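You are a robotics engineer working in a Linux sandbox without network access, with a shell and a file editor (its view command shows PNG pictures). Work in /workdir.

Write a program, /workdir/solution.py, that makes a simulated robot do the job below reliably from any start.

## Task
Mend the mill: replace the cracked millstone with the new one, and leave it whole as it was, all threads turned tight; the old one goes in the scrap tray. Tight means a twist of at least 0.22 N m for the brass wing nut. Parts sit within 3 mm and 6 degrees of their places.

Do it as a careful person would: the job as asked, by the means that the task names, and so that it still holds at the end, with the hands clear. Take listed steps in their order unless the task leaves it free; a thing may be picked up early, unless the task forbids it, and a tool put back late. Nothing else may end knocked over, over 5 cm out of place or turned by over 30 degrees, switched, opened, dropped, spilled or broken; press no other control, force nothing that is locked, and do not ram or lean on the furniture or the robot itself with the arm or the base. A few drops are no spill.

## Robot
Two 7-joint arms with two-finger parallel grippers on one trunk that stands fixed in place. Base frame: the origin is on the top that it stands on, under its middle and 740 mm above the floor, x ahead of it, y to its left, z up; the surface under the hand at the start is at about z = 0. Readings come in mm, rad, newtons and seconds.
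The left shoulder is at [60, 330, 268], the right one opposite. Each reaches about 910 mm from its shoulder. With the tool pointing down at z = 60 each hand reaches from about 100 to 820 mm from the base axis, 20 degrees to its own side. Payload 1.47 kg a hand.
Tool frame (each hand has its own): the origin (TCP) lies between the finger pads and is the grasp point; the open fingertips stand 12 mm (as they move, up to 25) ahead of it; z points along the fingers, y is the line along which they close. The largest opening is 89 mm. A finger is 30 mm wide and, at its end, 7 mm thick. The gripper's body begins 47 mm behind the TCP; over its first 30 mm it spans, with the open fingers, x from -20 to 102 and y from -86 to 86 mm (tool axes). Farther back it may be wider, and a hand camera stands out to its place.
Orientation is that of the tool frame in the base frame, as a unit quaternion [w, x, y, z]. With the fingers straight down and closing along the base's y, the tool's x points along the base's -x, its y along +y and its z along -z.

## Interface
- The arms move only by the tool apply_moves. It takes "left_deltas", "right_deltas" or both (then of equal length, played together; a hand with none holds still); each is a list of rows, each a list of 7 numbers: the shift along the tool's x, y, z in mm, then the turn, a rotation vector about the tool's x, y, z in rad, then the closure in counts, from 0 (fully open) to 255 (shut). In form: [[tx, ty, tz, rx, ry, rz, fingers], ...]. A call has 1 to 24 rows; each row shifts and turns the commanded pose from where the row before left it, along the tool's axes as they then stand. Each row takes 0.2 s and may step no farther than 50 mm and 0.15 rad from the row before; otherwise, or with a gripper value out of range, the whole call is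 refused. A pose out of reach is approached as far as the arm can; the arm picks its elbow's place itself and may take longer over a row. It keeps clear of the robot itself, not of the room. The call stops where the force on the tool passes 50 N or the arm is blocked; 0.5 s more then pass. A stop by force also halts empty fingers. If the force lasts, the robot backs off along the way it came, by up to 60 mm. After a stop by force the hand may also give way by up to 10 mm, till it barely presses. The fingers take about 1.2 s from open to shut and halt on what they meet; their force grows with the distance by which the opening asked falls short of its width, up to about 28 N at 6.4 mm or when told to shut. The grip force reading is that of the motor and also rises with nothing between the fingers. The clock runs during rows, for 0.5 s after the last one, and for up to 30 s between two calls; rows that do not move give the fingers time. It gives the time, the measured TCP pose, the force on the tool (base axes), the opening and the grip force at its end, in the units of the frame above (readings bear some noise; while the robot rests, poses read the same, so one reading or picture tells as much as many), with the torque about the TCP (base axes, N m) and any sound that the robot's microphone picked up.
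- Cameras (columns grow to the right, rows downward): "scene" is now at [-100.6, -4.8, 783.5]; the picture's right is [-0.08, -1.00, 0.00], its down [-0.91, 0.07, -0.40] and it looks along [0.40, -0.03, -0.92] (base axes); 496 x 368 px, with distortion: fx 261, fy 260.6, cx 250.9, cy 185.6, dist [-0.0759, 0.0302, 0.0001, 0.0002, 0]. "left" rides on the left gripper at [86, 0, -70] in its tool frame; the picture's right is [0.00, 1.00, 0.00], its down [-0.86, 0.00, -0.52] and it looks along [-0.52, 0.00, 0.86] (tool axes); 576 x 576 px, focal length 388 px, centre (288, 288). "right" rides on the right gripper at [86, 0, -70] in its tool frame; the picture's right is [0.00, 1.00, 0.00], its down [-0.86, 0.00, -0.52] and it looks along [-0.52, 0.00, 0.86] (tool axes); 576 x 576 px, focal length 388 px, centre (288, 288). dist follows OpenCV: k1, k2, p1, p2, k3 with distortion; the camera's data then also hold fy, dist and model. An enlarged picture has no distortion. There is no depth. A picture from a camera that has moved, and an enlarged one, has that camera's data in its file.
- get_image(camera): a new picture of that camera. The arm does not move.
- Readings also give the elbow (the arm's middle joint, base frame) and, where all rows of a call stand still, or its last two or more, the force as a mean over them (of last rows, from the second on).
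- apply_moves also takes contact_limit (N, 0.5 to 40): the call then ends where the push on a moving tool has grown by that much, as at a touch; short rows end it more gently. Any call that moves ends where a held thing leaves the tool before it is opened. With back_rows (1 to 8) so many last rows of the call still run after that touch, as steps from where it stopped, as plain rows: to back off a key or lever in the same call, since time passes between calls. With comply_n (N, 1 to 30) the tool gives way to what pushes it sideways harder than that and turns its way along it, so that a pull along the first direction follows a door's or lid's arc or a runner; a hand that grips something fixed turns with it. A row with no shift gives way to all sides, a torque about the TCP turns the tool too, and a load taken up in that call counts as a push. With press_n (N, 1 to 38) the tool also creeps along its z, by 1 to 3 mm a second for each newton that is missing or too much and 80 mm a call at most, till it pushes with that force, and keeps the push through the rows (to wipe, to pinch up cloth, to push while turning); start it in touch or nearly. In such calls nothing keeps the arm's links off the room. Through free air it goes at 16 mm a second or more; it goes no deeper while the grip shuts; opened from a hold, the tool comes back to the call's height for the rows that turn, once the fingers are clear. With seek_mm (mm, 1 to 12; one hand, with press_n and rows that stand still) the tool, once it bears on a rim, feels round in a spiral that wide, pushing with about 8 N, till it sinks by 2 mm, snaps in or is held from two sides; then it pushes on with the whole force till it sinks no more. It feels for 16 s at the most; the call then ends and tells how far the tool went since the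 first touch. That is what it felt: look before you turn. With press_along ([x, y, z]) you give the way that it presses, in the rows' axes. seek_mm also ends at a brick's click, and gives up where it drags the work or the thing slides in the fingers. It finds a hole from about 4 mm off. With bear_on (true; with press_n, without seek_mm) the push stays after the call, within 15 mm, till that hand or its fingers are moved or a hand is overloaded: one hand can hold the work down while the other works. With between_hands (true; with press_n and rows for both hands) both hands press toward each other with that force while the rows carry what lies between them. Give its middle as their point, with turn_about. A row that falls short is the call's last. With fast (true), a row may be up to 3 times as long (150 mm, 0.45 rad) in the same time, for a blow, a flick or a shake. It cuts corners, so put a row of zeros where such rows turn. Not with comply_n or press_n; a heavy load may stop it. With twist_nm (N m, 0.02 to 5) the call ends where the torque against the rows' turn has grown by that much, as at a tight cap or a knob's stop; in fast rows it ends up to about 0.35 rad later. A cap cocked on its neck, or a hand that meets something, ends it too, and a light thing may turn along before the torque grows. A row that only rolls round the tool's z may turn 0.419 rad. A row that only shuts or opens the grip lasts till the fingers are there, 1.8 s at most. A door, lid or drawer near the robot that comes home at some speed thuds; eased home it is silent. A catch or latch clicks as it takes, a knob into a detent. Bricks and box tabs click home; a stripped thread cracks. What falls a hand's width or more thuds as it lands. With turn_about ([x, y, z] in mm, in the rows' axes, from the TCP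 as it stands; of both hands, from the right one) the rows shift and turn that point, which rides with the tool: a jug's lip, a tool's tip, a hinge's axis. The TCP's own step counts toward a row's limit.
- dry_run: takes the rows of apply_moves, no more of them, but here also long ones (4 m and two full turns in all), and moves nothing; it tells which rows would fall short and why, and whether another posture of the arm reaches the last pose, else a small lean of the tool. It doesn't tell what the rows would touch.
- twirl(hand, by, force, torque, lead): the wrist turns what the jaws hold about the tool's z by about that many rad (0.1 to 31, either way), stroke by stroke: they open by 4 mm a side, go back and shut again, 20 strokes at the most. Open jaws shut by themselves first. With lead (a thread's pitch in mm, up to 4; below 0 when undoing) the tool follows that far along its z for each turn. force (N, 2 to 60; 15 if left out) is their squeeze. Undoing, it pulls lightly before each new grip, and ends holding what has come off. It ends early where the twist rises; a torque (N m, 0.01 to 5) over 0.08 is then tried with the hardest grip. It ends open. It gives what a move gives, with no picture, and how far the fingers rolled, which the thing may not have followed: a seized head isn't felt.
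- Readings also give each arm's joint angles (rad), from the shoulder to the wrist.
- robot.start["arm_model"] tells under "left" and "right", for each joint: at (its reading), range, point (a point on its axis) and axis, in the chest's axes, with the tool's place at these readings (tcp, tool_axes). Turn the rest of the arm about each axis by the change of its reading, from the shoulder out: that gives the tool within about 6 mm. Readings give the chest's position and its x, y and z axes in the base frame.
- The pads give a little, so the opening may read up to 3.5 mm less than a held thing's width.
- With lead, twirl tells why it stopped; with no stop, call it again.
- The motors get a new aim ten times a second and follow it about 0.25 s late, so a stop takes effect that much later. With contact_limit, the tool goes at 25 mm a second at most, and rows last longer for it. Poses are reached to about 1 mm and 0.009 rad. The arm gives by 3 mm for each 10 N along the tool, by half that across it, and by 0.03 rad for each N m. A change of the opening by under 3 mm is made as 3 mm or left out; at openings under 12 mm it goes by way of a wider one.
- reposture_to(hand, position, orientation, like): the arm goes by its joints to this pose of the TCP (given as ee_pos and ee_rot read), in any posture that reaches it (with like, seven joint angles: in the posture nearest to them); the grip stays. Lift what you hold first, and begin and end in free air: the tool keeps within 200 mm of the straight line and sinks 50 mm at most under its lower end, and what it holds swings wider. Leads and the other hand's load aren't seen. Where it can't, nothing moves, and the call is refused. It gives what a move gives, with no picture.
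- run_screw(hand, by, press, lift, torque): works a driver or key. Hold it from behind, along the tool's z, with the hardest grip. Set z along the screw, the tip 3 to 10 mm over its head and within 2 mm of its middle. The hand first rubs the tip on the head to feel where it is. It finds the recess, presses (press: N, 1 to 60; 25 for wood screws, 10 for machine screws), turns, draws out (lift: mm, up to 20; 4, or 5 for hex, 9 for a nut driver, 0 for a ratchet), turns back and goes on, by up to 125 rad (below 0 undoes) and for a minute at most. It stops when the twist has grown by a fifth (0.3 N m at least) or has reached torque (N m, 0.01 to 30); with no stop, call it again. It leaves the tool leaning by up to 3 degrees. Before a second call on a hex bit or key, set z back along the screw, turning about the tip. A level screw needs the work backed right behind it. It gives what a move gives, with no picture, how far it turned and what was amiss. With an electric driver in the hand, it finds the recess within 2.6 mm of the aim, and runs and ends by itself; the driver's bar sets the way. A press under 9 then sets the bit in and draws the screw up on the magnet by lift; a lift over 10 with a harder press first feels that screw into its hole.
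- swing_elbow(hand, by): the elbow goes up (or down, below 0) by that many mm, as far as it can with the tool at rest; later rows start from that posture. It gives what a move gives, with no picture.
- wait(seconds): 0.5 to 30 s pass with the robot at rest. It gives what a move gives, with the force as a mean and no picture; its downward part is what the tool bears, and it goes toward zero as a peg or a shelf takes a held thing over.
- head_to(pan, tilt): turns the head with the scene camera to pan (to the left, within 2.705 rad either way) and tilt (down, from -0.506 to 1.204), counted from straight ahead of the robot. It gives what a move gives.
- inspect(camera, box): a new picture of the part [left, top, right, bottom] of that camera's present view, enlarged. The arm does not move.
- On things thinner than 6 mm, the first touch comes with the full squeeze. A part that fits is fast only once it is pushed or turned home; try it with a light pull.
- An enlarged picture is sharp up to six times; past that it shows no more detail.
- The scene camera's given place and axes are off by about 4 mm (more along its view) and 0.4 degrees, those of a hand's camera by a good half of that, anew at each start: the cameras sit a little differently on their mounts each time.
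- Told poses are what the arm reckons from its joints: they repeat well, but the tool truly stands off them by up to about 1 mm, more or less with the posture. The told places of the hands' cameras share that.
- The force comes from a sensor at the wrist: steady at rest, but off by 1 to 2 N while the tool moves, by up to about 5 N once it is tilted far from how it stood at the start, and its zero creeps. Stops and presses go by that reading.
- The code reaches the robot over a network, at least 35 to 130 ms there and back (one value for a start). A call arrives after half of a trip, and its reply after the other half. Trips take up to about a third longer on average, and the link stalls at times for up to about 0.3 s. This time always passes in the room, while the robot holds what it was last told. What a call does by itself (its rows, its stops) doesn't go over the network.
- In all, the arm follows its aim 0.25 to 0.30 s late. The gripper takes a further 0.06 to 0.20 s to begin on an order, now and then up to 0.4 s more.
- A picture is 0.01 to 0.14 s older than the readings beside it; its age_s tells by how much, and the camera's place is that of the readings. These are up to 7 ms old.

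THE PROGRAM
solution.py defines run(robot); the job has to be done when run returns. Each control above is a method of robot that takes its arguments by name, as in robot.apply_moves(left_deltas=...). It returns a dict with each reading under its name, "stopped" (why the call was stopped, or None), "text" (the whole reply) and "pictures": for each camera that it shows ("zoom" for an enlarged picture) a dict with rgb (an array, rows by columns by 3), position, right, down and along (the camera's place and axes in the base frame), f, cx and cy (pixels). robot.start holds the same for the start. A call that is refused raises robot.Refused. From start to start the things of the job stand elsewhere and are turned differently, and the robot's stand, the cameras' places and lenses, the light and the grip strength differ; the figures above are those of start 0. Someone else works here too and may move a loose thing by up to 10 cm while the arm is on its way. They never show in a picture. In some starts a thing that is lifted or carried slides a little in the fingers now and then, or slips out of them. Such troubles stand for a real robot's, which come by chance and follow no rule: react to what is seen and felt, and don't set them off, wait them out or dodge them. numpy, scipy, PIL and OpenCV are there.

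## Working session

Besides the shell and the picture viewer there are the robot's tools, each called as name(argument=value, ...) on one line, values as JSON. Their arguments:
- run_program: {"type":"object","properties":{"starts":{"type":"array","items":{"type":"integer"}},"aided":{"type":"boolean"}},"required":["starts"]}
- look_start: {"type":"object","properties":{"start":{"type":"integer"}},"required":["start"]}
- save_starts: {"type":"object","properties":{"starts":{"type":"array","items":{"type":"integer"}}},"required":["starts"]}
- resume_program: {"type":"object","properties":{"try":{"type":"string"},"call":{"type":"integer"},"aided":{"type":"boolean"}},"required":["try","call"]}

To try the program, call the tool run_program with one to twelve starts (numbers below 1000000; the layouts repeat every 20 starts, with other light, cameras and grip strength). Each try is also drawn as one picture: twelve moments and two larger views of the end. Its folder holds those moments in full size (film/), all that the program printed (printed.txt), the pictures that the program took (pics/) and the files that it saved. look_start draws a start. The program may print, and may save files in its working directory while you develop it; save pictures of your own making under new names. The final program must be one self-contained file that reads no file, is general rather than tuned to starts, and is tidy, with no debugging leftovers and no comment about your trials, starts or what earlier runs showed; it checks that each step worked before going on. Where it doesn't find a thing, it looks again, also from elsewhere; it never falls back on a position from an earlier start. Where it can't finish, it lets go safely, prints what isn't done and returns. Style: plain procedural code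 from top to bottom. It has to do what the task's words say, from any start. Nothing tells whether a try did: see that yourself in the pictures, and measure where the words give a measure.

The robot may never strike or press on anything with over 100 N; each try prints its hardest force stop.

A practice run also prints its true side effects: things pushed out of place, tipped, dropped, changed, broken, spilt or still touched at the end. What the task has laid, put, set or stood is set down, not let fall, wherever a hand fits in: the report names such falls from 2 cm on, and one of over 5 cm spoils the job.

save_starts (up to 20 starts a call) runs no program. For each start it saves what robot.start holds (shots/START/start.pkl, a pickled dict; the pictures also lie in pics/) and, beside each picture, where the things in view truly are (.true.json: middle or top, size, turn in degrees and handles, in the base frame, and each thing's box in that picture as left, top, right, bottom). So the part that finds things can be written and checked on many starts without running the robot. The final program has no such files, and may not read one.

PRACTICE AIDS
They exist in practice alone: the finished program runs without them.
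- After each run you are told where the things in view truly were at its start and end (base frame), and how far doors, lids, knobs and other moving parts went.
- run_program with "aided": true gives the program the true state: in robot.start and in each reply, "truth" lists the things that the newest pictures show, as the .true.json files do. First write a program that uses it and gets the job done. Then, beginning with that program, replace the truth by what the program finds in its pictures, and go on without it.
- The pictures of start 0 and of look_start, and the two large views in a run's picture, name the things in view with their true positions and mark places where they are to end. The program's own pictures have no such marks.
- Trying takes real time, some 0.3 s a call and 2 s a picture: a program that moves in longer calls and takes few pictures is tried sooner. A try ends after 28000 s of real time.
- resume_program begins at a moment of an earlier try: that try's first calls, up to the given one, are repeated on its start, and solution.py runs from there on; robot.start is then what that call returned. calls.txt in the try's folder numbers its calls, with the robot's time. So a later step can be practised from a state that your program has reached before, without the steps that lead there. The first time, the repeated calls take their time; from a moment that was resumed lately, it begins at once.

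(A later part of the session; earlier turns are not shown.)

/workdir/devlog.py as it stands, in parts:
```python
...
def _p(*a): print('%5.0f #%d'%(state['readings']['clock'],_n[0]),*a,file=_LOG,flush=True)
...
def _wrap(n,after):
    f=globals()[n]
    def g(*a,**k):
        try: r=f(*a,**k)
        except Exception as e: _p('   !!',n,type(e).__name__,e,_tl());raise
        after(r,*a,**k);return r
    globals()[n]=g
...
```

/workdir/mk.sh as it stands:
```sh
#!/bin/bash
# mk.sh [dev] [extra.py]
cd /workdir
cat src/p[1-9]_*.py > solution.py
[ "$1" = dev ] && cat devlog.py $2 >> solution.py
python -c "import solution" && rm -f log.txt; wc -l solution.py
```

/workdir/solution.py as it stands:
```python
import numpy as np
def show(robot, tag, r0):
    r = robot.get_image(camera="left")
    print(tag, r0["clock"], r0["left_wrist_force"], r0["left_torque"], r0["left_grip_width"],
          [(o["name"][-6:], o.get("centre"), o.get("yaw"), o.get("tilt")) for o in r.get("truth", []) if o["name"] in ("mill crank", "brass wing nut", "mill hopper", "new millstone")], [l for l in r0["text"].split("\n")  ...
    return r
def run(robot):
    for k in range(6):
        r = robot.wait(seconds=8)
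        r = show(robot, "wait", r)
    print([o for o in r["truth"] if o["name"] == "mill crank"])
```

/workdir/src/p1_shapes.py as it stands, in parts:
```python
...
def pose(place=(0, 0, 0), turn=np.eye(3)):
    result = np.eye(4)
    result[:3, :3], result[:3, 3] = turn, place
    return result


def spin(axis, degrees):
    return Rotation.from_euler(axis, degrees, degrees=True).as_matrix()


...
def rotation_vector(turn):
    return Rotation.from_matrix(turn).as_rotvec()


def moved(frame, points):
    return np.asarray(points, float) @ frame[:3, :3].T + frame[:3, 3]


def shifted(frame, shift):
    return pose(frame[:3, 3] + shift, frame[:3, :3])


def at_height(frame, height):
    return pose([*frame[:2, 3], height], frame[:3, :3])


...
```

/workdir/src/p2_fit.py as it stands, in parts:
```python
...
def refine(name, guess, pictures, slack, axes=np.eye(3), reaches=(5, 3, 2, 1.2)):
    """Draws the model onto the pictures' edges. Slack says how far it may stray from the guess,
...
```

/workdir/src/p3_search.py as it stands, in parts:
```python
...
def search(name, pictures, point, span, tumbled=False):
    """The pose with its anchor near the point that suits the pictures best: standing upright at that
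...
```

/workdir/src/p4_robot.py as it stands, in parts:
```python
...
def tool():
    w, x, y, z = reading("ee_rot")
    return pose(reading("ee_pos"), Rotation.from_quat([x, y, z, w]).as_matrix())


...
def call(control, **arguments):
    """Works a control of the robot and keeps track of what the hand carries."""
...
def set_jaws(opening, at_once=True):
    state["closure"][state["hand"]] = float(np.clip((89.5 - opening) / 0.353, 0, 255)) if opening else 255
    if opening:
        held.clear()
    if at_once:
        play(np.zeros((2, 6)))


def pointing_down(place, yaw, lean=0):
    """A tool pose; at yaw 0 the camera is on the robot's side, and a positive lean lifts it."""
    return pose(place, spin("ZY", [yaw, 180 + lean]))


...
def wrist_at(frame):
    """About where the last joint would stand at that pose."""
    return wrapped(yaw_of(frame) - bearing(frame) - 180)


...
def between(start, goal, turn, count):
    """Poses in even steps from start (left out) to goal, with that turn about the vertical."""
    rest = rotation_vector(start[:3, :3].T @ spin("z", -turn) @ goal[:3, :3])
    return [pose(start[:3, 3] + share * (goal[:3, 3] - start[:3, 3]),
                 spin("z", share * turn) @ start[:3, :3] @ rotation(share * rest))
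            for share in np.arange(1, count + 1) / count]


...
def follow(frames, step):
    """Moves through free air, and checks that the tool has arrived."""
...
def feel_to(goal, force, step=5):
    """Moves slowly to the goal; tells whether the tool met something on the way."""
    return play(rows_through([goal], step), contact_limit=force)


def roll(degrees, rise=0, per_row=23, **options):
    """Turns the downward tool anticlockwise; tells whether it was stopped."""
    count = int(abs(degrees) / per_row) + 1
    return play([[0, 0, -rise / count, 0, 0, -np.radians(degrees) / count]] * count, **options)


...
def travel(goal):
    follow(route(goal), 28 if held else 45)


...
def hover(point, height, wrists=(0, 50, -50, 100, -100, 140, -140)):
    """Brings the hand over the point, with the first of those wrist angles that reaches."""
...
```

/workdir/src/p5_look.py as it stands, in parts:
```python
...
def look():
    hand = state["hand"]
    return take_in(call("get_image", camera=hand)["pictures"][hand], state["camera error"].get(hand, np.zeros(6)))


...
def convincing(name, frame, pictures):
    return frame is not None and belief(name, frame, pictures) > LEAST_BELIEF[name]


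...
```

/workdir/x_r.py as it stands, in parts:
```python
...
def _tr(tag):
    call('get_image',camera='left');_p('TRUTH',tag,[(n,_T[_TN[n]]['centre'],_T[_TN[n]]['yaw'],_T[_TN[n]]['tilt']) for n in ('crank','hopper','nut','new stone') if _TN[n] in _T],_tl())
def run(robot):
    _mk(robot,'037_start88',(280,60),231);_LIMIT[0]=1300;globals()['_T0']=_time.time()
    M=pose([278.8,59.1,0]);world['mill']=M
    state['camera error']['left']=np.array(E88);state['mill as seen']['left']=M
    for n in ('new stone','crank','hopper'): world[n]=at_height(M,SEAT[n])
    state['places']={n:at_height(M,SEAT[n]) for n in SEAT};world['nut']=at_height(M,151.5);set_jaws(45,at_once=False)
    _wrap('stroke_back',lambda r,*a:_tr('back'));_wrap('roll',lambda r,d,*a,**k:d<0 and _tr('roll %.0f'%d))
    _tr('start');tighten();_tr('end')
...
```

```bash
cd /workdir; cat src/p1*.py; cat src/p2*.py
```

```text
"""Replace the cracked stone of the corn mill and put the mill together again.

Every part has a small mesh model whose edges are fitted to the pictures. Lengths are in mm,
angles in degrees, and a pose is a 4 x 4 matrix in the base frame. A part's origin is the lower
end of its bore.
"""
import itertools

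import cv2
import numpy as np
from numpy.lib.stride_tricks import sliding_window_view
from numpy.linalg import inv, norm
from scipy.ndimage import binary_erosion, binary_opening, binary_propagation, maximum_filter
from scipy.spatial import cKDTree
from scipy.spatial.transform import Rotation


# ---------------------------------------------------------------- poses

def pose(place=(0, 0, 0), turn=np.eye(3)):
    result = np.eye(4)
    result[:3, :3], result[:3, 3] = turn, place
    return result


def spin(axis, degrees):
    return Rotation.from_euler(axis, degrees, degrees=True).as_matrix()


def rotation(vector):
    return Rotation.from_rotvec(vector).as_matrix()


def rotation_vector(turn):
    return Rotation.from_matrix(turn).as_rotvec()


def moved(frame, points):
    return np.asarray(points, float) @ frame[:3, :3].T + frame[:3, 3]


def shifted(frame, shift):
    return pose(frame[:3, 3] + shift, frame[:3, :3])


def at_height(frame, height):
    return pose([*frame[:2, 3], height], frame[:3, :3])


def heading(vector):
    return np.degrees(np.arctan2(vector[1], vector[0]))


def wrapped(angle, period=360):
    return (angle + period / 2) % period - period / 2


def tilt(frame):
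    return np.degrees(np.arccos(np.clip(frame[2, 2], -1, 1)))


def upright(frame, height):
    return pose([*frame[:2, 3], height], spin("z", heading(frame[:3, 0])))


# ---------------------------------------------------------------- models

def lathe(profile, sides=24, at=(0, 0), square=0):
    """Triangles of a turned solid; the (radius, height) profile runs anticlockwise. With square, its
    quarters are drawn that far apart."""
    angles = (np.arange(sides + 1) + 0.5 * (square > 0)) * 2 * np.pi / sides
    circle = np.stack([np.cos(angles), np.sin(angles)], 1)
    rings = [np.c_[at + r * circle + square * np.sign(r * circle), np.full(sides + 1, z)] for r, z in profile]
    faces = []
    for low, high in zip(rings, rings[1:] + rings[:1]):
        faces += [np.stack([low[:-1], low[1:], high[1:]], 1), np.stack([low[:-1], high[1:], high[:-1]], 1)]
    return np.concatenate(faces)


def tube(inner, outer, bottom, top, **options):
    return lathe([(inner, bottom), (outer, bottom), (outer, top), (inner, top)], **options)


def slab(outline, x0, x1):
    """Triangles of a convex, anticlockwise (y, z) outline drawn out along x."""
    a, b = (np.array([[x, y, z] for y, z in outline], float) for x in (x0, x1))
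    faces = []
    for i in range(len(a)):
        faces += [(a[i - 1], a[i], b[i]), (a[i - 1], b[i], b[i - 1])]
    for i in range(1, len(a) - 1):
        faces += [(b[0], b[i], b[i + 1]), (a[0], a[i + 1], a[i])]
    return np.array(faces)


def block(low, high):
    (x0, y0, z0), (x1, y1, z1) = low, high
    return slab([(y0, z0), (y1, z0), (y1, z1), (y0, z1)], x0, x1)


def model(step, *solids):
    """The faces of the solids, samples along their edges and a cloud of points on their skin."""
    faces, samples = [], []
    for solid in solids:
        normals = np.cross(solid[:, 1] - solid[:, 0], solid[:, 2] - solid[:, 0])
        real = norm(normals, axis=1) > 1e-6
        faces.append(solid[real])
        sides = {}
        for corners, normal in zip(solid[real].round(4) + 0.0, normals[real]):
            for i in range(3):
                ends = tuple(sorted((tuple(corners[i - 1]), tuple(corners[i]))))
                sides.setdefault(ends, []).append(normal / norm(normal))
        for (a, b), pair in sides.items():
            if len(pair) == 2 and pair[0] @ pair[1] < 0.9999:
                run = np.subtract(b, a)
                count = int(np.ceil(norm(run) / step))
                samples += [(a + run * (i + 0.5) / count, run / count, *pair) for i in range(count)]
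    faces = np.concatenate(faces)
    points, runs, normal_a, normal_b = np.array(samples).transpose(1, 0, 2)
    areas = norm(np.cross(faces[:, 1] - faces[:, 0], faces[:, 2] - faces[:, 0]), axis=1) / 2
    random = np.random.default_rng(0)
    chosen = random.choice(len(faces), int(areas.sum() / step ** 2), p=areas / areas.sum())
    skin = np.einsum("ij,ijk->ik", random.dirichlet([1, 1, 1], len(chosen)), faces[chosen])
    return {"faces": faces, "points": points, "runs": runs, "normals": (normal_a, normal_b),
            "sharp": (normal_a * normal_b).sum(1) < 0.75, "skin": np.concatenate([skin, points])}


WING = slab([(8, 2.4), (14.9, 4), (20.8, 11.9), (20.8, 19.4), (15.9, 22.6), (11.8, 19.9), (6.9, 11.8)], -1.6, 1.6)
STONE = model(3, tube(0, 45, 0, 23.4, sides=40), tube(0, 16.1, 23.4, 47.7, sides=6), tube(0, 4.7, 47, 47.8, sides=12))
MODELS = {
    "mill": model(6, block((-89.7, -94.5, 0), (89.7, 94.5, 16.3)), tube(0, 45, 30.3, 55.9, sides=40),
                  lathe([(0, 17.6), (67.8, 17.6), (76.1, 48.1), (73, 50.1), (68, 48.1), (62, 30.3), (0, 30.3)], 48),
                  lathe([(0, 55), (4, 55), (4, 159.7), (3.3, 161.2), (0, 161.2)], 12),
                  *[tube(0, 4.8, 18, 19.3, sides=10, at=(x, y)) for x in (-75, 75) for y in (-80, 80)]),
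    "tray": model(5, lathe([(0, 0), (9, 0), (12, 21.3), (9.5, 21.3), (7, 7), (5.5, 4.5), (3, 3), (0, 3)], 16,
                           square=53)),
    "old stone": STONE,
    "new stone": STONE,
    "crank": model(3, tube(17.2, 24.15, 0, 13.8, sides=6), block((-5.8, -78, 0), (5.8, -21, 6)),
                   block((-5.8, 21, 0), (5.8, 52, 6)), tube(0, 10.8, 0, 9.3, sides=16, at=(0, -85)),
                   lathe([(0, 0), (18.5, 0), (18.5, 20.8), (17.4, 23.4), (15, 24.6), (0, 24.6)], 24, (0, 67)),
                   lathe([(0, 9), (8.5, 9), (11.1, 30), (11.5, 46), (10.5, 53), (7, 57), (0, 58.2)], 16, (0, -85))),
    "hopper": model(2.5, lathe([(4.7, 0), (16.7, 0), (28.1, 19.8), (28.8, 33.9), (26.9, 33.9), (26.9, 20),
                                (14, 2.5), (8.45, 2.5), (8.45, 40), (4.7, 40)])),
    "nut": model(1.5, tube(4, 8.35, 0, 10.7, sides=16), WING, WING * [-1, -1, 1]),
}


def looks(name, colour, radius, grain, period, step, most_tilt, where=lambda x, y, z: z >= 0, anchor=None):
    """How a thing is searched for: as a patch of that colour and radius round its anchor, then in places
    a grain apart and in turns a step apart. Period is the turn about its axis after which it looks alike."""
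    skin = MODELS[name]["skin"]
    marks = np.random.default_rng(0).permutation(skin[where(*skin.T)])[:60]
    return {"colour": colour, "radius": radius, "marks": marks, "grain": grain, "period": period,
            "step": step, "most tilt": most_tilt, "anchor": np.array(anchor or marks.mean(0))}


LOOKS = {
    "mill": looks("mill", "brown", 90, 4, 180, 6, 0, lambda x, y, z: (z > 15) & (np.hypot(x, y) > 82)),
    "tray": looks("tray", "blue", 65, 4, 90, 6, 0, lambda x, y, z: (z > 2) & (np.hypot(x, y) > 52)),
    "old stone": looks("old stone", "dark", 16, 2.5, 60, 12, 60, lambda x, y, z: z > 45),
    "new stone": looks("new stone", "dark", 16, 2.5, 60, 12, 60, lambda x, y, z: z > 45),
    "crank": looks("crank", "red", 18, 3.3, 360, 11, 180, lambda x, y, z: (y > -74) & (z > 3), (0, 67, 18)),
    "hopper": looks("hopper", "grey", 25, 2, 1, 13, 180, lambda x, y, z: np.hypot(x, y) < 16.5),
    "nut": looks("nut", "brass", 11, 1.5, 180, 20, 180),
}
LEAST_BELIEF = {"mill": 0.3, "tray": 0.3, "old stone": 0.33, "new stone": 0.33, "crank": 0.33, "hopper": 0.35,
                "nut": 0.42}
SEAT = {"old stone": 56, "new stone": 56, "crank": 80, "hopper": 104, "nut": 144}
SPINDLE_TOP = 162
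PITCH = 1.25


def reach_of_tips(opening):
    """How far the fingertips stand ahead of the grasp point; the fingers swing on links."""
    return np.sqrt(55 ** 2 - (opening / 2 - 8.9) ** 2) - 30


def hand_blocks(opening):
    """The gripper as boxes (low corner, high corner) in the tool frame."""
    tip, half = reach_of_tips(opening), opening / 2
    finger = [((-16, half, tip - 40), (16, half + 7.5, tip)),
              ((-16, half + 3, tip - 45), (16, half + 16, tip - 15)),
              ((-20, half + 6, tip - 62), (20, half + 27, tip - 33)),
              ((-20, half + 15, -50), (20, 86, tip - 52))]
    other = [((x0, -y1, z0), (x1, -y0, z1)) for (x0, y0, z0), (x1, y1, z1) in finger]
    return np.array(finger + other + [((-22, -86, -75), (50, 86, -47))], float)


CAMERA_AND_WRIST = np.array([((40, -25, -105), (103, 25, -47)), ((-45, -86, -200), (60, 86, -77)),
                             ((-110, -110, -310), (110, 110, -200))], float)


def faces_of(blocks):
    return np.concatenate([block(low, high) for low, high in blocks])


# ---------------------------------------------------------------- fitting models to pictures

def corrected(picture, error):
    """The picture with its camera's mounting error (shift and turn, in camera axes) taken out."""
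    return {**picture, "camera": picture["camera"] @ pose(error[:3], rotation(error[3:]))}


def project(picture, points):
    local = (points - picture["camera"][:3, 3]) @ picture["camera"][:3, :3]
    return picture["centre"] + picture["f"] * local[..., :2] / np.maximum(local[..., 2:], 1)


def on_ground(picture, pixels):
    """Where the lines of sight through the pixels meet the level of the table."""
    eye = picture["camera"][:3, 3]
    rays = np.c_[(pixels - picture["centre"]) / picture["f"], np.ones(len(pixels))] @ picture["camera"][:3, :3].T
    return eye - rays * eye[2] / np.minimum(rays[:, 2:], -0.01)


def in_frame(picture, pixels, border=3):
    return ((pixels > border) & (pixels < picture["size"] - border)).all(-1)


def hidden(eye, points, faces):
    """Which of the points lie behind one of the faces."""
    faces = (faces - eye).astype(np.float32)
    normals = np.cross(faces[:, 1] - faces[:, 0], faces[:, 2] - faces[:, 0])
    depth = (normals * faces[:, 0]).sum(1)
    faces, normals, depth = faces[depth < 0], normals[depth < 0], depth[depth < 0]
    rays = points - eye
    rays = (rays * (1 - 0.7 / norm(rays, axis=1, keepdims=True))).astype(np.float32)
    hit = rays @ normals.T < depth
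    for i in range(3):
        hit &= rays @ np.cross(faces[:, i - 1], faces[:, i]).T <= 0
    return hit.any(1)


def outline(name, frame, picture):
    """The edge samples of a model that the picture should show: their points and their runs."""
    shape, eye = MODELS[name], picture["camera"][:3, 3]
    to_eye = moved(inv(frame), eye) - shape["points"]
    front_a, front_b = ((to_eye * normal).sum(1) > 0 for normal in shape["normals"])
    chosen = np.flatnonzero((front_a != front_b) | (front_a & shape["sharp"]))
    chosen = chosen[in_frame(picture, project(picture, moved(frame, shape["points"][chosen])))]
    cover = np.concatenate(list({**picture["cover"], name: moved(frame, shape["faces"])}.values()))
    chosen = chosen[~hidden(eye, moved(frame, shape["points"][chosen]), cover)]
    return shape["points"][chosen], shape["runs"][chosen]


def on_screen(picture, frame, points, runs):
    """Pixel, unit normal and length in pixels of each edge sample."""
    pixels = project(picture, moved(frame, points))
    along = project(picture, moved(frame, points + runs)) - pixels
    lengths = norm(along, axis=1) + 1e-9
    return pixels, along[:, ::-1] * [-1, 1] / lengths[:, None], lengths


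def nearest_edges(picture, pixels, normals, reach):
    """Along each normal, the offset and the clearness (0 to 1) of the best edge within reach."""
    steps = np.arange(-reach - 1.5, reach + 1.6, 0.5)
    profile = 0
    for side in (-1.5, 0, 1.5):
        line = (pixels + side * normals[:, ::-1] * [1, -1])[:, None] + steps[:, None] * normals[:, None]
        profile += cv2.remap(picture["log"], (line - 0.5).astype(np.float32), None, cv2.INTER_LINEAR,
                             borderMode=cv2.BORDER_REPLICATE) / 3
    slope = norm(profile[:, 4:] - profile[:, :-4], axis=2)
    before, here, after, steps = slope[:, :-2], slope[:, 1:-1], slope[:, 2:], steps[3:-3]
    merit = here / (here + 0.15) * np.exp(-(steps / reach) ** 2) * (here >= before) * (here >= after)
    best = np.arange(len(pixels)), merit.argmax(1)
    found = merit[best] > 0
    offsets = steps[best[1]] + 0.25 * (after - before)[best] / (abs(2 * here - before - after)[best] + 1e-6)
    return offsets * found, here[best] ** 2 / (here[best] ** 2 + 0.08 ** 2) * found


def match(name, frame, picture, reach):
    """Pairs the model's edges with the picture's. Reach is in mm at the model's distance."""
    points, runs = outline(name, frame, picture)
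    if len(points) == 0:
        return None
    pixels, normals, lengths = on_screen(picture, frame, points, runs)
    scale = picture["f"] / norm(moved(frame, points.mean(0)) - picture["camera"][:3, 3])
    reach = max(2.5, round(reach * scale))
    offsets, clearness = nearest_edges(picture, pixels, normals, reach)
    return {"points": points, "pixels": pixels + normals * offsets[:, None], "normals": normals,
            "lengths": lengths, "clearness": clearness, "offsets": offsets, "reach": reach,
            "tolerance": max(1.0, 0.6 * scale)}


def misfit(pairs, frame, picture):
    """Weighted distances between paired edges; far ones count less than in proportion."""
    gaps = ((project(picture, moved(frame, pairs["points"])) - pairs["pixels"]) * pairs["normals"]).sum(1)
    weights = np.sqrt(pairs["clearness"] * np.minimum(pairs["lengths"] / 6, 1))
    return weights * np.sign(gaps) * np.sqrt(np.log1p((4 * gaps / pairs["reach"]) ** 2))


def gauss_newton(errors, x):
    for _ in range(5):
        now = errors(x)
        slopes = np.stack([(errors(x + step) - now) / 1e-4 for step in 1e-4 * np.eye(len(x))], 1)
        step = np.linalg.lstsq(slopes, -now, rcond=None)[0]
        x = min((x + share * step for share in (0, 0.3, 1)), key=lambda trial: norm(errors(trial)))
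    return x


def agreement(name, frame, pictures):
    """The share of the model's visible edges that the pictures confirm."""
    confirmed, total = 0, 40
    for picture in pictures:
        pairs = match(name, frame, picture, 1.5)
        if pairs:
            near = np.exp(-(pairs["offsets"] / pairs["tolerance"]) ** 2)
            confirmed += (pairs["lengths"] * pairs["clearness"] * near).sum()
            total += pairs["lengths"].sum()
    return confirmed / total


def colour_share(name, frame, pictures):
    """The share of the part's coloured marks that have its colour in the pictures."""
    colour, marks = LOOKS[name]["colour"], moved(frame, LOOKS[name]["marks"])
    hits = []
    for picture in pictures:
        pixels = project(picture, marks)
        columns, rows = pixels[in_frame(picture, pixels)].astype(int).T
        hits.append(picture[colour][rows, columns][picture["clear"][rows, columns]])
    hits = np.concatenate(hits)
    return hits.sum() / (len(hits) + 1)


def refine(name, guess, pictures, slack, axes=np.eye(3), reaches=(5, 3, 2, 1.2)):
    """Draws the model onto the pictures' edges. Slack says how far it may stray from the guess,
    along and about the axes."""
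    def posed(x):
        change = x * slack
        return pose(guess[:3, 3] + axes @ change[:3], rotation(axes @ np.radians(change[3:])) @ guess[:3, :3])

    def errors(x):
        frame = posed(x)
        return np.concatenate([x] + [misfit(pairs, frame, picture) for pairs, picture in paired if pairs])

    x = np.zeros(6)
    for reach in reaches:
        paired = [(match(name, posed(x), picture, reach), picture) for picture in pictures]
        x = gauss_newton(errors, x)
    return posed(x)
```

```bash
cd /workdir && cat src/p3*.py; cat offstate.py; cat x_base.py; cat mkx.sh
```

```text
# ---------------------------------------------------------------- searching pictures

def prepared(shot, cover):
    """A picture from the robot with its camera's pose, its colour masks and what hides what in it."""
    rgb = np.asarray(shot["rgb"])
    axes = Rotation.from_matrix(np.array([shot["right"], shot["down"], shot["along"]]).T).as_matrix()
    picture = {"camera": pose(shot["position"], axes), "f": shot["f"], "centre": np.array([shot["cx"], shot["cy"]]),
               "size": np.array(rgb.shape[1::-1]), "cover": cover,
               "log": cv2.GaussianBlur(np.log(rgb.astype(np.float32) + 25), (0, 0), 0.8)}
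    r, g, b = cv2.split(np.log(cv2.GaussianBlur(rgb, (0, 0), 0.8).astype(np.float32) + 8))
    rows, columns = np.nonzero((g > 4.2) & (abs(r - g - 0.22) < 0.14) & (abs(g - b - 0.5) < 0.3))
    x, y, _ = on_ground(picture, np.c_[columns, rows]).T
    ahead = (x > 0) & (abs(y) < 600)
    table = (rows[ahead], columns[ahead]) if ahead.sum() > 200 else ...
    light, red, yellow = (tint - np.median(tint[table]) for tint in (g, r - g, g - b))
    blue = (red < -0.3) & (yellow < -0.45)
    return {**picture, "blue": blue, "red": red > 0.45, "brass": (yellow > 0.25) & (red < 0.3),
            "wood": (abs(red) < 0.09) & (abs(yellow) < 0.16) & (light > -0.9),
            "brown": (red > 0.06) & (red < 0.45) & (light < -0.35) & (yellow < 0.1),
            "grey": (yellow < -0.15) & (red < 0) & ~blue,
            "dark": (light < -0.4) & (yellow < -0.08) & (red < 0) & ~blue}


def silhouette(picture, faces):
    mask = np.zeros(picture["size"][::-1], np.uint8)
    for corners in np.clip(project(picture, faces), -20000, 20000).astype(np.int32):
        cv2.fillConvexPoly(mask, corners, 1)
    return cv2.dilate(mask, np.ones((5, 5))) > 0


def sampled(picture, mask, xs, ys, height):
    """The mask as it falls on a level grid at that height."""
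    grid = np.stack([*np.meshgrid(xs, ys, indexing="ij"), np.full((len(xs), len(ys)), height)], -1)
    pixels = np.clip(project(picture, grid) - 0.5, -9, 9999).astype(np.float32)
    return cv2.remap(mask.astype(np.float32), pixels, None, cv2.INTER_LINEAR)


def patches(name, pictures, middle, span, heights):
    """Patches of the thing's colour and size within span of the middle, as (contrast, point), best first."""
    colour, cell = LOOKS[name]["colour"], LOOKS[name]["radius"] / 4
    xs, ys = (middle[i] + np.arange(-span - 8 * cell, span + 8 * cell, cell) for i in (0, 1))
    contrast = np.zeros((len(heights), len(xs), len(ys)))
    for picture in pictures:
        mask = picture[colour] & picture["clear"]
        for other, faces in picture["cover"].items():
            if colour in ("grey", "dark") and other in ("old stone", "new stone", "hopper") and other != name:
                mask &= ~silhouette(picture, faces)
        for layer, height in zip(contrast, heights):
            plan = sampled(picture, mask, xs, ys, height)
            layer += (cv2.GaussianBlur(plan, (0, 0), 2.4) - cv2.GaussianBlur(plan, (0, 0), 6)) / len(pictures)
    peaks = np.argwhere((contrast == maximum_filter(contrast, (99, 9, 9))) & (contrast > 0.08))
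    found = [(contrast[k, i, j], np.array([xs[i], ys[j], heights[k]])) for k, i, j in peaks]
    return sorted([f for f in found if norm(f[1][:2] - middle[:2]) < span], key=lambda f: -f[0])


def turns_of(name, tumbled):
    """The orientations worth trying: upright ones and, after a fall, tilted ones."""
    period, step = LOOKS[name]["period"], LOOKS[name]["step"]
    turns = [spin("z", yaw) for yaw in np.arange(0, period, step / 2)]
    for lean in np.arange(step, LOOKS[name]["most tilt"] * tumbled + 1, step):
        for way in np.linspace(0, 360, int(360 * np.sin(np.radians(lean)) / step) + 1, endpoint=False):
            turns += [spin("ZYZ", [way, lean, yaw - way]) for yaw in np.arange(0, period, step)]
    return turns


def response_maps(picture, colour, shrink):
    """Coarse maps of edge strength in eight directions, and a ninth one of the colour."""
    dx, dy = (cv2.Sobel(picture["log"], cv2.CV_32F, *order, scale=0.25) for order in ((1, 0), (0, 1)))
    slopes = [norm(dx * np.float32(np.cos(a)) + dy * np.float32(np.sin(a)), axis=2) for a in np.arange(8) * np.pi / 8]
    maps = []
    for i in range(8):
        edge = np.maximum(slopes[i] - 1.7 * slopes[i - 4], 0)
        maps.append(cv2.dilate(edge ** 2 / (edge ** 2 + 0.08 ** 2), np.ones((int(shrink) | 1,) * 2)))
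    maps.append(picture[colour].astype(np.float32))
    maps = [cv2.resize(m * picture["clear"], None, fx=1 / shrink, fy=1 / shrink, interpolation=cv2.INTER_AREA)
            for m in maps]
    return np.array([cv2.GaussianBlur(m, (0, 0), 0.8) - 0.5 * cv2.GaussianBlur(m, (0, 0), 5) for m in maps])


def search(name, pictures, point, span, tumbled=False):
    """The pose with its anchor near the point that suits the pictures best: standing upright at that
    height or, if tumbled, in any orientation."""
    grain, marks, anchor = (LOOKS[name][key] for key in ("grain", "marks", "anchor"))
    ticks = np.arange(-(span // grain), span // grain + 1) * grain
    shifts = np.stack(np.meshgrid(ticks, ticks, ticks if tumbled else [0]), -1).reshape(-1, 3)
    guesses = [pose(point - turn @ anchor * [1, 1, tumbled], turn) for turn in turns_of(name, tumbled)]
    scores = np.zeros((len(guesses), len(shifts)), np.float32)
    for picture in pictures:
        shrink = max(1, grain * picture["f"] / norm(point - picture["camera"][:3, 3]))
        slides = np.rint((project(picture, point + shifts) - project(picture, point)) / shrink).astype(int)
        pad = min(abs(slides).max(), 60)
        slides = np.clip(slides + pad, 0, 2 * pad)
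        maps = np.pad(response_maps(picture, LOOKS[name]["colour"], shrink), ((0, 0), (pad, pad + 1), (pad, pad + 1)))
        windows = sliding_window_view(maps, (2 * pad + 1, 2 * pad + 1), axis=(1, 2))
        for score, guess in zip(scores, guesses):
            pixels, normals, lengths = on_screen(picture, guess, *outline(name, guess, {**picture, "cover": {}}))
            layers = np.rint(np.arctan2(normals[:, 1], normals[:, 0]) * 8 / np.pi).astype(int) % 8
            layers = np.r_[layers, [8] * len(marks)]
            weights = np.r_[lengths / (lengths.sum() + 40), [0.25 / len(marks)] * len(marks)].astype(np.float32)
            pixels = np.clip(np.r_[pixels, project(picture, moved(guess, marks))], 0, picture["size"] - 1)
            columns, rows = (pixels / shrink).astype(int).T
            score += np.tensordot(weights, windows[layers, rows, columns], 1)[slides[:, 1], slides[:, 0]]
    for score, guess in zip(scores, guesses):
        score[moved(guess, MODELS[name]["points"])[:, 2].min() + shifts[:, 2] < -3 * grain] = -1
    slack = [5, 5, 5, 10, 10, 10] if tumbled else [5, 5, 0, 0, 0, 5]
    fits = [refine(name, shifted(guesses[i], shifts[scores[i].argmax()]), pictures, slack)
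            for i in np.argsort(-scores.max(1))[:20 if tumbled else 4]]
    return max(fits, key=lambda fit: belief(name, fit, pictures))


def belief(name, frame, pictures):
    """How well the pictures bear out that pose, by edges and by colour."""
    return agreement(name, frame, pictures) * min(1, 0.5 + 1.5 * colour_share(name, frame, pictures))


def evidence(name, frame, picture):
    """The length of outline that bears out the pose, beyond what chance would give."""
    _, _, lengths = on_screen(picture, frame, *outline(name, frame, picture))
    return (belief(name, frame, [picture]) - 0.2) * lengths.sum()


def anchor_point(name, frame):
    """The point at which to search for a thing that stands upright about there."""
    return np.r_[moved(frame, LOOKS[name]["anchor"])[:2], frame[2, 3]]


def sight(name, picture, near, span):
    """The likeliest pose of a thing that stands within span of the point and at its height, or None."""
    heights = [near[2] + LOOKS[name]["anchor"][2]]
    fits = [search(name, [picture], np.r_[point[:2], near[2]], 12 + LOOKS[name]["radius"] / 2)
            for _, point in patches(name, [picture], near, span, heights)[:4]]
    return max(fits, key=lambda fit: evidence(name, fit, picture), default=None)


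def alike(name, frame, wanted):
    """Of the poses in which the thing looks the same, the one turned most nearly as wanted."""
    period = LOOKS[name]["period"]
    turn = heading((frame[:3, :3].T @ wanted[:3, :3])[:, 0])
    return frame @ pose(turn=spin("z", period * round(turn / period)))


# rebuild calibration of a clean run from its saved pictures
import glob,json,re,time,sys
import solution as S, numpy as np
from off import ld,show,draw,save
np.set_printoptions(precision=2,suppress=True,linewidth=200)
def cal(d,xy):
    S.world.clear();S.world['mill']=S.pose([*xy,0])
    for n in ('old stone','crank','hopper'): S.world[n]=S.at_height(S.world['mill'],S.SEAT[n])
    F=[f for f in sorted(glob.glob(d+'/pics/*_left.png')) if '000_' not in f][:4]
    P=[ld(f,88.8,S.world) for f in F]
    a,T,e=S.fit_camera(S.world['mill'],P)
    return e,T
def pic(d,k,e,w,things): return S.corrected(ld('%s/pics/%03d_left'%(d,k),w,things),e)
#!/bin/bash
# mkx.sh folder snap 'body line; body line'
cd /workdir
( cat x_base.py; echo "def _go():"; echo "    state['closure'][state['hand']]=255 if held else state['closure'][state['hand']]; $3"; echo "_resume('$1',$2,$2,_go)" ) > x_r.py
./mk.sh dev x_r.py
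```

```bash
cd /workdir && cp x_r.py x_88.py && python - <<'EOF'
s=open('x_88.py').read()
i=s.index("    _wrap('stroke_back'");j=s.index("E88=")
body='''    world['nut']=at_height(M,144);state['closure']['left']=255
    world['tray']=pose([249,269,0]);world['old stone']=pose([248,269,4])
    for k in range(5):
        roll(-3);call('wait',seconds=0.5)
    set_jaws(52);follow([shifted(tool(), [0, 0, 70])], 20);_tr('cocked')
    _body()
'''
open('x_88.py','w').write(s[:i]+body+s[j:])
EOF
cat > x_b.py <<'EOF'
def _body():
    pictures = [look() for angles in ((-90, -60), (60, 90)) if hover(world["mill"][:2, 3], 250, angles)]
    seat=state['places']['crank']
    for g in [seat]+[seat@pose([0,0,6],spin('y',a)) for a in (-15,15)]:
        f=refine('crank',g,pictures,[3,3,5,5,10,3]);convincing('crank',f,pictures);_p('  rv',np.degrees(rotation_vector(f[:3,:3])))
    f=search('crank',pictures,moved(seat,LOOKS['crank']['anchor']),20,tumbled=True);_p('  rv',np.degrees(rotation_vector(f[:3,:3])))
    world['crank']=f
    grip=pointing_down([0,-85,45],90)
    _p('grip',(f@grip)[:3,:], 'wrist',wrist_at(f@grip))
    set_jaws(50)
    travel(f@grip@pose([0,0,-60]));follow([f@grip@pose([0,0,-60])],20);_tr('above')
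    feel_to(f@grip,7);_tr('round')
    set_jaws(0);_tr('closed')
    a=tool();b=seat@grip
    for fr in between(a,b,0,4):
        feel_to(fr,15,step=2);_tr('step')
    set_jaws(50);_tr('open')
    follow([shifted(tool(),[0,0,70])],20);_tr('end')
EOF
cat x_88.py x_b.py > x_r.py; ./mk.sh dev x_r.py
```

```text
1629 solution.py
```

resume_program(try="037_start88", call=300, aided=true)

```text
start 88: the program ran to its end; ended at 579 s after 39 calls; force stops 0; side effects: none; picture: runs/045_start88/film.png
truly, at the start (base frame, mm): new millstone middle [217.0, -140.0, 24.0], turned -99.0 degrees; mill crank middle [280.0, 55.0, 109.0], turned -90.0 degrees; mill hopper middle [280.0, 60.0, 124.0], turned -90.0 degrees; brass wing nut middle [280.0, 60.0, 155.0], turned -90.0 degrees; cracked millstone middle [280.0, 60.0, 80.0], turned -90.0 degrees; scrap tray top [250.0, 270.0, 4.0], turned -90.0 degrees; corn mill leaflet middle [524.0, -51.0, 133.0], turned -79.0 degrees; scrap tray middle [250.0, 270.0, 11.0], turned -90.0 degrees; canning jar middle [650.0, 460.0, 84.0], turned -76.0 degrees
truly, at the end (base frame, mm): new millstone middle [281.0, 60.0, 80.0], turned -91.0 degrees; mill crank middle [269.0, 54.0, 116.0], turned -87.0 degrees; mill hopper middle [281.0, 61.0, 124.0], turned -90.0 degrees; brass wing nut middle [280.0, 60.0, 155.0], turned -120.0 degrees; cracked millstone middle [249.0, 270.0, 28.0], turned -90.0 degrees; scrap tray top [250.0, 270.0, 4.0], turned -90.0 degrees; corn mill leaflet middle [524.0, -51.0, 133.0], turned -79.0 degrees; scrap tray middle [250.0, 270.0, 11.0], turned -90.0 degrees
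```

```bash
cd /workdir && cat runs/045_start88/log.txt | cut -c1-330
```

```text
  522 #232    roll -3 False tool (280.8 60.5 170.6) yaw 48.5 wr -74 w 16.3 F [-2.1, -1.2, -0.1] Tz 0.00 j [ 1.2 -0.4 -0.4  2.6 -0.2  0.9]
  524 #234    roll -3 False tool (280.8 60.5 170.6) yaw 45.4 wr -76 w 16.3 F [0.2, -0.1, -0.3] Tz 0.00 j [ 1.3 -0.4 -0.4  2.6 -0.2  0.9]
  526 #236    roll -3 False tool (280.8 60.5 170.6) yaw 42.6 wr -79 w 15.9 F [-0.1, 0.0, -0.2] Tz -0.08 j [ 1.3 -0.4 -0.4  2.6 -0.2  0.9]
  528 #238    roll -3 False tool (280.7 60.4 170.6) yaw 40.1 wr -81 w 15.9 F [-0.6, -0.7, -0.1] Tz 0.28 j [ 1.3 -0.4 -0.4  2.6 -0.2  0.9]
  530 #240    roll -3 False tool (280.6 60.4 170.6) yaw 38.1 wr -83 w 16.6 F [-1.4, -0.5, 0.0] Tz 0.80 j [ 1.3 -0.4 -0.4  2.6 -0.2  0.9]
  534 #243    at [-0.5  0.3  0.1] tool (280.1 60.7 240.6) yaw 36.6 wr -84 w 51.1 F [0.1, -0.1, -0.3] Tz 0.01 j [ 1.3 -0.5 -0.4  2.4 -0.2  1.2]
  534 #244 TRUTH cocked [('crank', [269.0, 54.0, 118.0], -87.0, 3), ('hopper', [281.0, 61.0, 124.0], -90.0, 0), ('nut', [280.0, 60.0, 155.0], -120.0, 0), ('new stone', [281.0, 60.0, 80.0], -91.0, 0)] tool (280.1 60.7 240.6) yaw 36.6 wr -84 w 51.1 F [0.1, -0.1, -0.3] Tz 0.01 j [ 1.3 -0.5 -0.4  2.4 -0.2  1.2]
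  536 #246    at [ 0.7 -0.2  0.2] tool (279.5 58.9 250.2) yaw 38.6 wr -82 w 51.1 F [0.0, 0.1, -0.3] Tz 0.00 j [ 1.3 -0.5 -0.3  2.4 -0.2  1.2]
  541 #249    at [ 1.1  0.  -0.3] tool (279.9 59.1 249.7) yaw -170.8 wr 59 w 51.1 F [0.1, 0.1, -0.1] Tz 0.00 j [ 0.8 -0.4  0.1  2.4  0.   1.2]
  541 #250    conv crank 2 (280.2 58.8 84.5) yaw 0.3 tilt 6.8 a 0.17 k 0.26 False err [ 7.8 -0.8 -4.7] true yaw 3 tilt 3
  541 #250   rv [ 0.6 -6.8  0.4]
  541 #250    conv crank 2 (279.9 58.6 88.5) yaw 2.7 tilt 22.2 a 0.21 k 0.35 False err [ 0.1  0.2 -2.4] true yaw 3 tilt 3
  541 #250   rv [ -2.4 -22.1   2.1]
  541 #250    conv crank 2 (277.8 57.7 86.3) yaw 1.7 tilt 13.7 a 0.17 k 0.17 False err [15.8 -2.3 -3.7] true yaw 3 tilt 3
  541 #250   rv [ 1.7 13.6  1.4]
  541 #250    tumble crank 2 [278.8 126.1  98. ] (265.8 58.5 88.4) yaw 2.8 tilt 3.2 b 0.46 err [-1.3 -0.8 -0.6] true yaw 3 tilt 3
  541 #250   rv [0.1 3.2 2.8]
  541 #250 grip [[  0.   -1.   -0.1 272.5]
 [ -1.   -0.   -0.  -26.4]
 [ -0.    0.1  -1.  133.1]] wrist -27.960893215794727
  563 #252    at [-0.4 -0.  -0.2] tool (275.5 -26.4 192.8) yaw -267.1 wr -31 w 51.1 F [-0.2, 0.0, -0.1] Tz 0.00 j [ 1.  -0.1 -0.   2.3  0.1  1. ]
  564 #253    at [-0.5 -0.  -0.2] tool (275.4 -26.4 192.8) yaw -267.1 wr -31 w 51.1 F [0.1, 0.0, -0.1] Tz 0.01 j [ 1.  -0.1 -0.   2.3  0.1  1. ]
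  564 #254 TRUTH above [('crank', [269.0, 54.0, 118.0], -87.0, 3), ('hopper', [281.0, 61.0, 124.0], -90.0, 0), ('nut', [280.0, 60.0, 155.0], -120.0, 0), ('new stone', [281.0, 60.0, 80.0], -91.0, 0)] tool (275.4 -26.4 192.8) yaw -267.1 wr -31 w 51.1 F [0.1, 0.0, -0.1] Tz 0.01 j [ 1.  -0.1 -0.   2.3  0.1  1. ]
  568 #255    feel [272.5 -26.4 133.1] 7  tool (272.5 -26.7 132.7) yaw -267.1 wr -31 w 51.1 F [-0.1, -0.1, 0.2] Tz 0.01 j [ 1.  -0.  -0.   2.4  0.1  0.8]
  568 #256 TRUTH round [('crank', [269.0, 54.0, 118.0], -87.0, 3), ('hopper', [281.0, 61.0, 124.0], -90.0, 0), ('nut', [280.0, 60.0, 155.0], -120.0, 0), ('new stone', [281.0, 60.0, 80.0], -91.0, 0)] tool (272.5 -26.7 132.7) yaw -267.1 wr -31 w 51.1 F [-0.1, -0.1, 0.2] Tz 0.01 j [ 1.  -0.  -0.   2.4  0.1  0.8]
  569 #258 TRUTH closed [('crank', [269.0, 54.0, 117.0], -87.0, 3), ('hopper', [281.0, 61.0, 124.0], -90.0, 0), ('nut', [280.0, 60.0, 155.0], -120.0, 0), ('new stone', [281.0, 60.0, 80.0], -91.0, 0)] tool (273.4 -25.0 132.2) yaw -267.5 wr -32 w 21.8 F [1.6, 1.9, -0.1] Tz -0.15 j [ 1.  -0.  -0.   2.4  0.1  0.8]
  570 #259    feel [274.8 -25.2 130.4] 15  tool (273.3 -24.6 131.5) yaw -268.2 wr -32 w 22.6 F [-5.6, 5.3, 6.5] Tz -0.23 j [ 1.  -0.  -0.   2.4  0.   0.8]
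  570 #260 TRUTH step [('crank', [269.0, 54.0, 117.0], -87.0, 3), ('hopper', [281.0, 61.0, 124.0], -90.0, 0), ('nut', [280.0, 60.0, 155.0], -120.0, 0), ('new stone', [281.0, 60.0, 80.0], -91.0, 0)] tool (273.3 -24.6 131.5) yaw -268.2 wr -32 w 22.6 F [-5.6, 5.3, 6.5] Tz -0.23 j [ 1.  -0.  -0.   2.4  0.   0.8]
  572 #261    feel [276.1 -25.4 128.6] 15 hit tool (273.2 -24.8 130.7) yaw -268.9 wr -32 w 22.6 F [0.6, 1.4, 0.3] Tz -0.11 j [ 1.  -0.  -0.   2.4  0.   0.8]
  572 #262 TRUTH step [('crank', [269.0, 54.0, 117.0], -87.0, 3), ('hopper', [281.0, 61.0, 124.0], -90.0, 0), ('nut', [280.0, 60.0, 155.0], -120.0, 0), ('new stone', [281.0, 60.0, 80.0], -91.0, 0)] tool (273.2 -24.8 130.7) yaw -268.9 wr -32 w 22.6 F [0.6, 1.4, 0.3] Tz -0.11 j [ 1.  -0.  -0.   2.4  0.   0.8]
  574 #263    feel [277.4 -25.7 126.8] 15 hit tool (273.1 -24.2 130.0) yaw -269.4 wr -32 w 22.6 F [-1.9, 3.1, 0.2] Tz -0.17 j [ 1.  -0.  -0.   2.4  0.   0.8]
  574 #264 TRUTH step [('crank', [269.0, 54.0, 116.0], -87.0, 3), ('hopper', [281.0, 61.0, 124.0], -90.0, 0), ('nut', [280.0, 60.0, 155.0], -120.0, 0), ('new stone', [281.0, 60.0, 80.0], -91.0, 0)] tool (273.1 -24.2 130.0) yaw -269.4 wr -32 w 22.6 F [-1.9, 3.1, 0.2] Tz -0.17 j [ 1.  -0.  -0.   2.4  0.   0.8]
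  575 #265    feel [278.8 -25.9 125. ] 15 hit tool (273.3 -24.0 129.3) yaw -269.7 wr -32 w 22.6 F [-2.8, 3.4, 0.6] Tz -0.23 j [ 1.  -0.  -0.   2.4  0.   0.8]
  575 #266 TRUTH step [('crank', [269.0, 54.0, 116.0], -87.0, 3), ('hopper', [281.0, 61.0, 124.0], -90.0, 0), ('nut', [280.0, 60.0, 155.0], -120.0, 0), ('new stone', [281.0, 60.0, 80.0], -91.0, 0)] tool (273.3 -24.0 129.3) yaw -269.7 wr -32 w 22.6 F [-2.8, 3.4, 0.6] Tz -0.23 j [ 1.  -0.  -0.   2.4  0.   0.8]
  577 #268 TRUTH open [('crank', [269.0, 54.0, 116.0], -87.0, 3), ('hopper', [281.0, 61.0, 124.0], -90.0, 0), ('nut', [280.0, 60.0, 155.0], -120.0, 0), ('new stone', [281.0, 60.0, 80.0], -91.0, 0)] tool (273.5 -23.9 129.2) yaw -269.8 wr -32 w 49.6 F [0.0, -0.1, -0.1] Tz 0.01 j [ 1.  -0.  -0.   2.4  0.   0.8]
  579 #269    at [-1.3 -2.3  2. ] tool (272.2 -26.2 201.2) yaw -269.4 wr -30 w 49.6 F [-0.1, 0.0, 0.1] Tz 0.00 j [ 1.  -0.2  0.   2.3 -0.   1. ]
  579 #270 TRUTH end [('crank', [269.0, 54.0, 116.0], -87.0, 3), ('hopper', [281.0, 61.0, 124.0], -90.0, 0), ('nut', [280.0, 60.0, 155.0], -120.0, 0), ('new stone', [281.0, 60.0, 80.0], -91.0, 0)] tool (272.2 -26.2 201.2) yaw -269.4 wr -30 w 49.6 F [-0.1, 0.0, 0.1] Tz 0.00 j [ 1.  -0.2  0.   2.3 -0.   1. ]
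```

```bash
cd /workdir && cat > t_rel.py <<'EOF'
import numpy as np
def show(robot, tag, r0):
    r = robot.get_image(camera="left")
    print(tag, r0["clock"], r0["left_wrist_force"], r0["left_torque"], r0["left_grip_width"],
          [(o["name"][-6:], o.get("centre"), o.get("yaw"), o.get("tilt")) for o in r.get("truth", []) if o["name"] in ("mill crank", "brass wing nut", "mill hopper", "new millstone")], [l for l in r0["text"].split("\n") if "sound" in l or "heard" in l])
    return r
def run(robot):
    c = (89.5 - 52) / 0.353
    r = robot.apply_moves(left_deltas=[[0, 0, 0, 0, 0, 0, c]] * 2)
    show(robot, "open", r)
    r = robot.wait(seconds=8)
    show(robot, "wait", r)
    r = robot.apply_moves(left_deltas=[[0, 0, 0, 0, 0, float(np.radians(5)), c]] * 2)
    show(robot, "roll", r)
    r = robot.apply_moves(left_deltas=[[0, 0, 0, 0, 0, 0, 255]] * 2)
    show(robot, "shut", r)
    for k in range(3):
        robot.apply_moves(left_deltas=[[0, 0, 0, 0, 0, float(np.radians(2)), 255]])
        r = robot.wait(seconds=0.5)
        show(robot, "step", r)
    r = robot.apply_moves(left_deltas=[[0, 0, 0, 0, 0, 0, c]] * 2)
    show(robot, "open", r)
    r = robot.apply_moves(left_deltas=[[0, 0, -17.5, 0, 0, 0, c]] * 4 + [[0, 0, 0, 0, 0, 0, c]])
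    show(robot, "up", r)
    r = robot.wait(seconds=20)
    show(robot, "wait", r)
EOF
cp t_rel.py solution.py
```

```text
(no output)
```

resume_program(try="037_start88", call=300, aided=true)

```text
start 88: the program ran to its end; ended at 565 s after 23 calls; force stops 0; side effects: none; picture: runs/046_start88/film.png
truly, at the start (base frame, mm): new millstone middle [217.0, -140.0, 24.0], turned -99.0 degrees; mill crank middle [280.0, 55.0, 109.0], turned -90.0 degrees; mill hopper middle [280.0, 60.0, 124.0], turned -90.0 degrees; brass wing nut middle [280.0, 60.0, 155.0], turned -90.0 degrees; cracked millstone middle [280.0, 60.0, 80.0], turned -90.0 degrees; scrap tray top [250.0, 270.0, 4.0], turned -90.0 degrees; corn mill leaflet middle [524.0, -51.0, 133.0], turned -79.0 degrees; scrap tray middle [250.0, 270.0, 11.0], turned -90.0 degrees; canning jar middle [650.0, 460.0, 84.0], turned -76.0 degrees
truly, at the end (base frame, mm): new millstone middle [280.0, 60.0, 80.0], turned -91.0 degrees; mill crank middle [280.0, 54.0, 109.0], turned -90.0 degrees; mill hopper middle [280.0, 61.0, 124.0], turned -89.0 degrees; brass wing nut middle [280.0, 60.0, 155.0], turned -121.0 degrees; cracked millstone middle [249.0, 270.0, 28.0], turned -90.0 degrees; scrap tray top [250.0, 270.0, 4.0], turned -90.0 degrees; corn mill leaflet middle [524.0, -51.0, 133.0], turned -79.0 degrees; scrap tray middle [250.0, 270.0, 11.0], turned -90.0 degrees
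open 522.4 [0.0, 0.0, 0.1] [-0.04, 0.03, 0.0] 51.4 [('lstone', [280.0, 60.0, 80.0], -91.0, 0), (' crank', [279.0, 54.0, 109.0], -91.0, 0), ('hopper', [280.0, 61.0, 124.0], -89.0, 0), ('ng nut', [280.0, 60.0, 155.0], -119.0, 0)] []
wait 531.0 [0.0, 0.0, -0.2] [-0.03, 0.02, 0.0] 51.4 [('lstone', [280.0, 60.0, 80.0], -91.0, 0), (' crank', [279.0, 54.0, 109.0], -91.0, 0), ('hopper', [280.0, 61.0, 124.0], -89.0, 0), ('ng nut', [280.0, 60.0, 155.0], -119.0, 0)] []
roll 532.2 [-0.1, 0.2, -0.1] [-0.07, -0.01, 0.01] 51.4 [('lstone', [280.0, 60.0, 80.0], -91.0, 0), (' crank', [279.0, 54.0, 109.0], -91.0, 0), ('hopper', [280.0, 61.0, 124.0], -89.0, 0), ('ng nut', [280.0, 60.0, 155.0], -119.0, 0)] []
shut 534.1 [-0.2, 0.1, 0.2] [0.01, -0.04, -0.1] 15.9 [('lstone', [280.0, 60.0, 80.0], -91.0, 0), (' crank', [279.0, 54.0, 109.0], -91.0, 0), ('hopper', [280.0, 61.0, 124.0], -89.0, 0), ('ng nut', [280.0, 60.0, 155.0], -119.0, 0)] []
step 536.4 [-0.7, -0.2, 0.1] [-0.06, -0.02, 0.22] 15.9 [('lstone', [280.0, 60.0, 80.0], -91.0, 0), (' crank', [280.0, 54.0, 109.0], -90.0, 0), ('hopper', [280.0, 61.0, 124.0], -89.0, 0), ('ng nut', [280.0, 60.0, 155.0], -119.0, 0)] []
step 538.4 [-0.7, -0.2, 0.3] [-0.04, 0.03, 0.42] 16.3 [('lstone', [280.0, 60.0, 80.0], -91.0, 0), (' crank', [280.0, 54.0, 109.0], -90.0, 0), ('hopper', [280.0, 61.0, 124.0], -89.0, 0), ('ng nut', [280.0, 60.0, 155.0], -120.0, 0)] []
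step 540.4 [-1.0, 0.1, 0.2] [-0.1, -0.02, 0.55] 16.3 [('lstone', [280.0, 60.0, 80.0], -91.0, 0), (' crank', [280.0, 54.0, 109.0], -90.0, 0), ('hopper', [280.0, 61.0, 124.0], -89.0, 0), ('ng nut', [280.0, 60.0, 155.0], -121.0, 0)] []
open 542.1 [0.0, -0.1, 0.0] [-0.02, 0.01, 0.0] 51.1 [('lstone', [280.0, 60.0, 80.0], -91.0, 0), (' crank', [280.0, 54.0, 109.0], -90.0, 0), ('hopper', [280.0, 61.0, 124.0], -89.0, 0), ('ng nut', [280.0, 60.0, 155.0], -121.0, 0)] []
up 543.9 [0.1, -0.1, -0.3] [-0.03, 0.03, 0.0] 51.1 [('lstone', [280.0, 60.0, 80.0], -91.0, 0), (' crank', [280.0, 54.0, 109.0], -90.0, 0), ('hopper', [280.0, 61.0, 124.0], -89.0, 0), ('ng nut', [280.0, 60.0, 155.0], -121.0, 0)] []
wait 564.6 [0.3, 0.0, 0.0] [-0.03, 0.07, 0.01] 51.1 [('lstone', [280.0, 60.0, 80.0], -91.0, 0), (' crank', [280.0, 54.0, 109.0], -90.0, 0), ('hopper', [280.0, 61.0, 124.0], -89.0, 0), ('ng nut', [280.0, 60.0, 155.0], -121.0, 0)] []
```

```bash
cd /workdir && cat > x_b.py <<'EOF'
def _body():
    seat=state['places']['crank']
    f=pose([267,59.3,88.4],spin('z',2.8))
    world['crank']=f
    grip=pointing_down([0,-52,24],90)
    set_jaws(40)
    travel(f@grip@pose([0,0,-80]));follow([f@grip@pose([0,0,-80])],20);_tr('above')
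    feel_to(f@grip,7);_tr('round')
    set_jaws(0);_tr('closed')
    for k in range(3):
        feel_to(shifted(tool(),[8,0,0]),35,step=2);_tr('push')
    for k in range(2):
        feel_to(shifted(tool(),[0,0,8]),35,step=2);_tr('lift')
    for k in range(2):
        feel_to(shifted(tool(),[8,0,0]),35,step=2);_tr('push')
    set_jaws(40);_tr('open')
    follow([shifted(tool(),[0,0,90])],20);_tr('end')
EOF
cat x_88.py x_b.py > x_r.py; ./mk.sh dev x_r.py
```

```text
1628 solution.py
```

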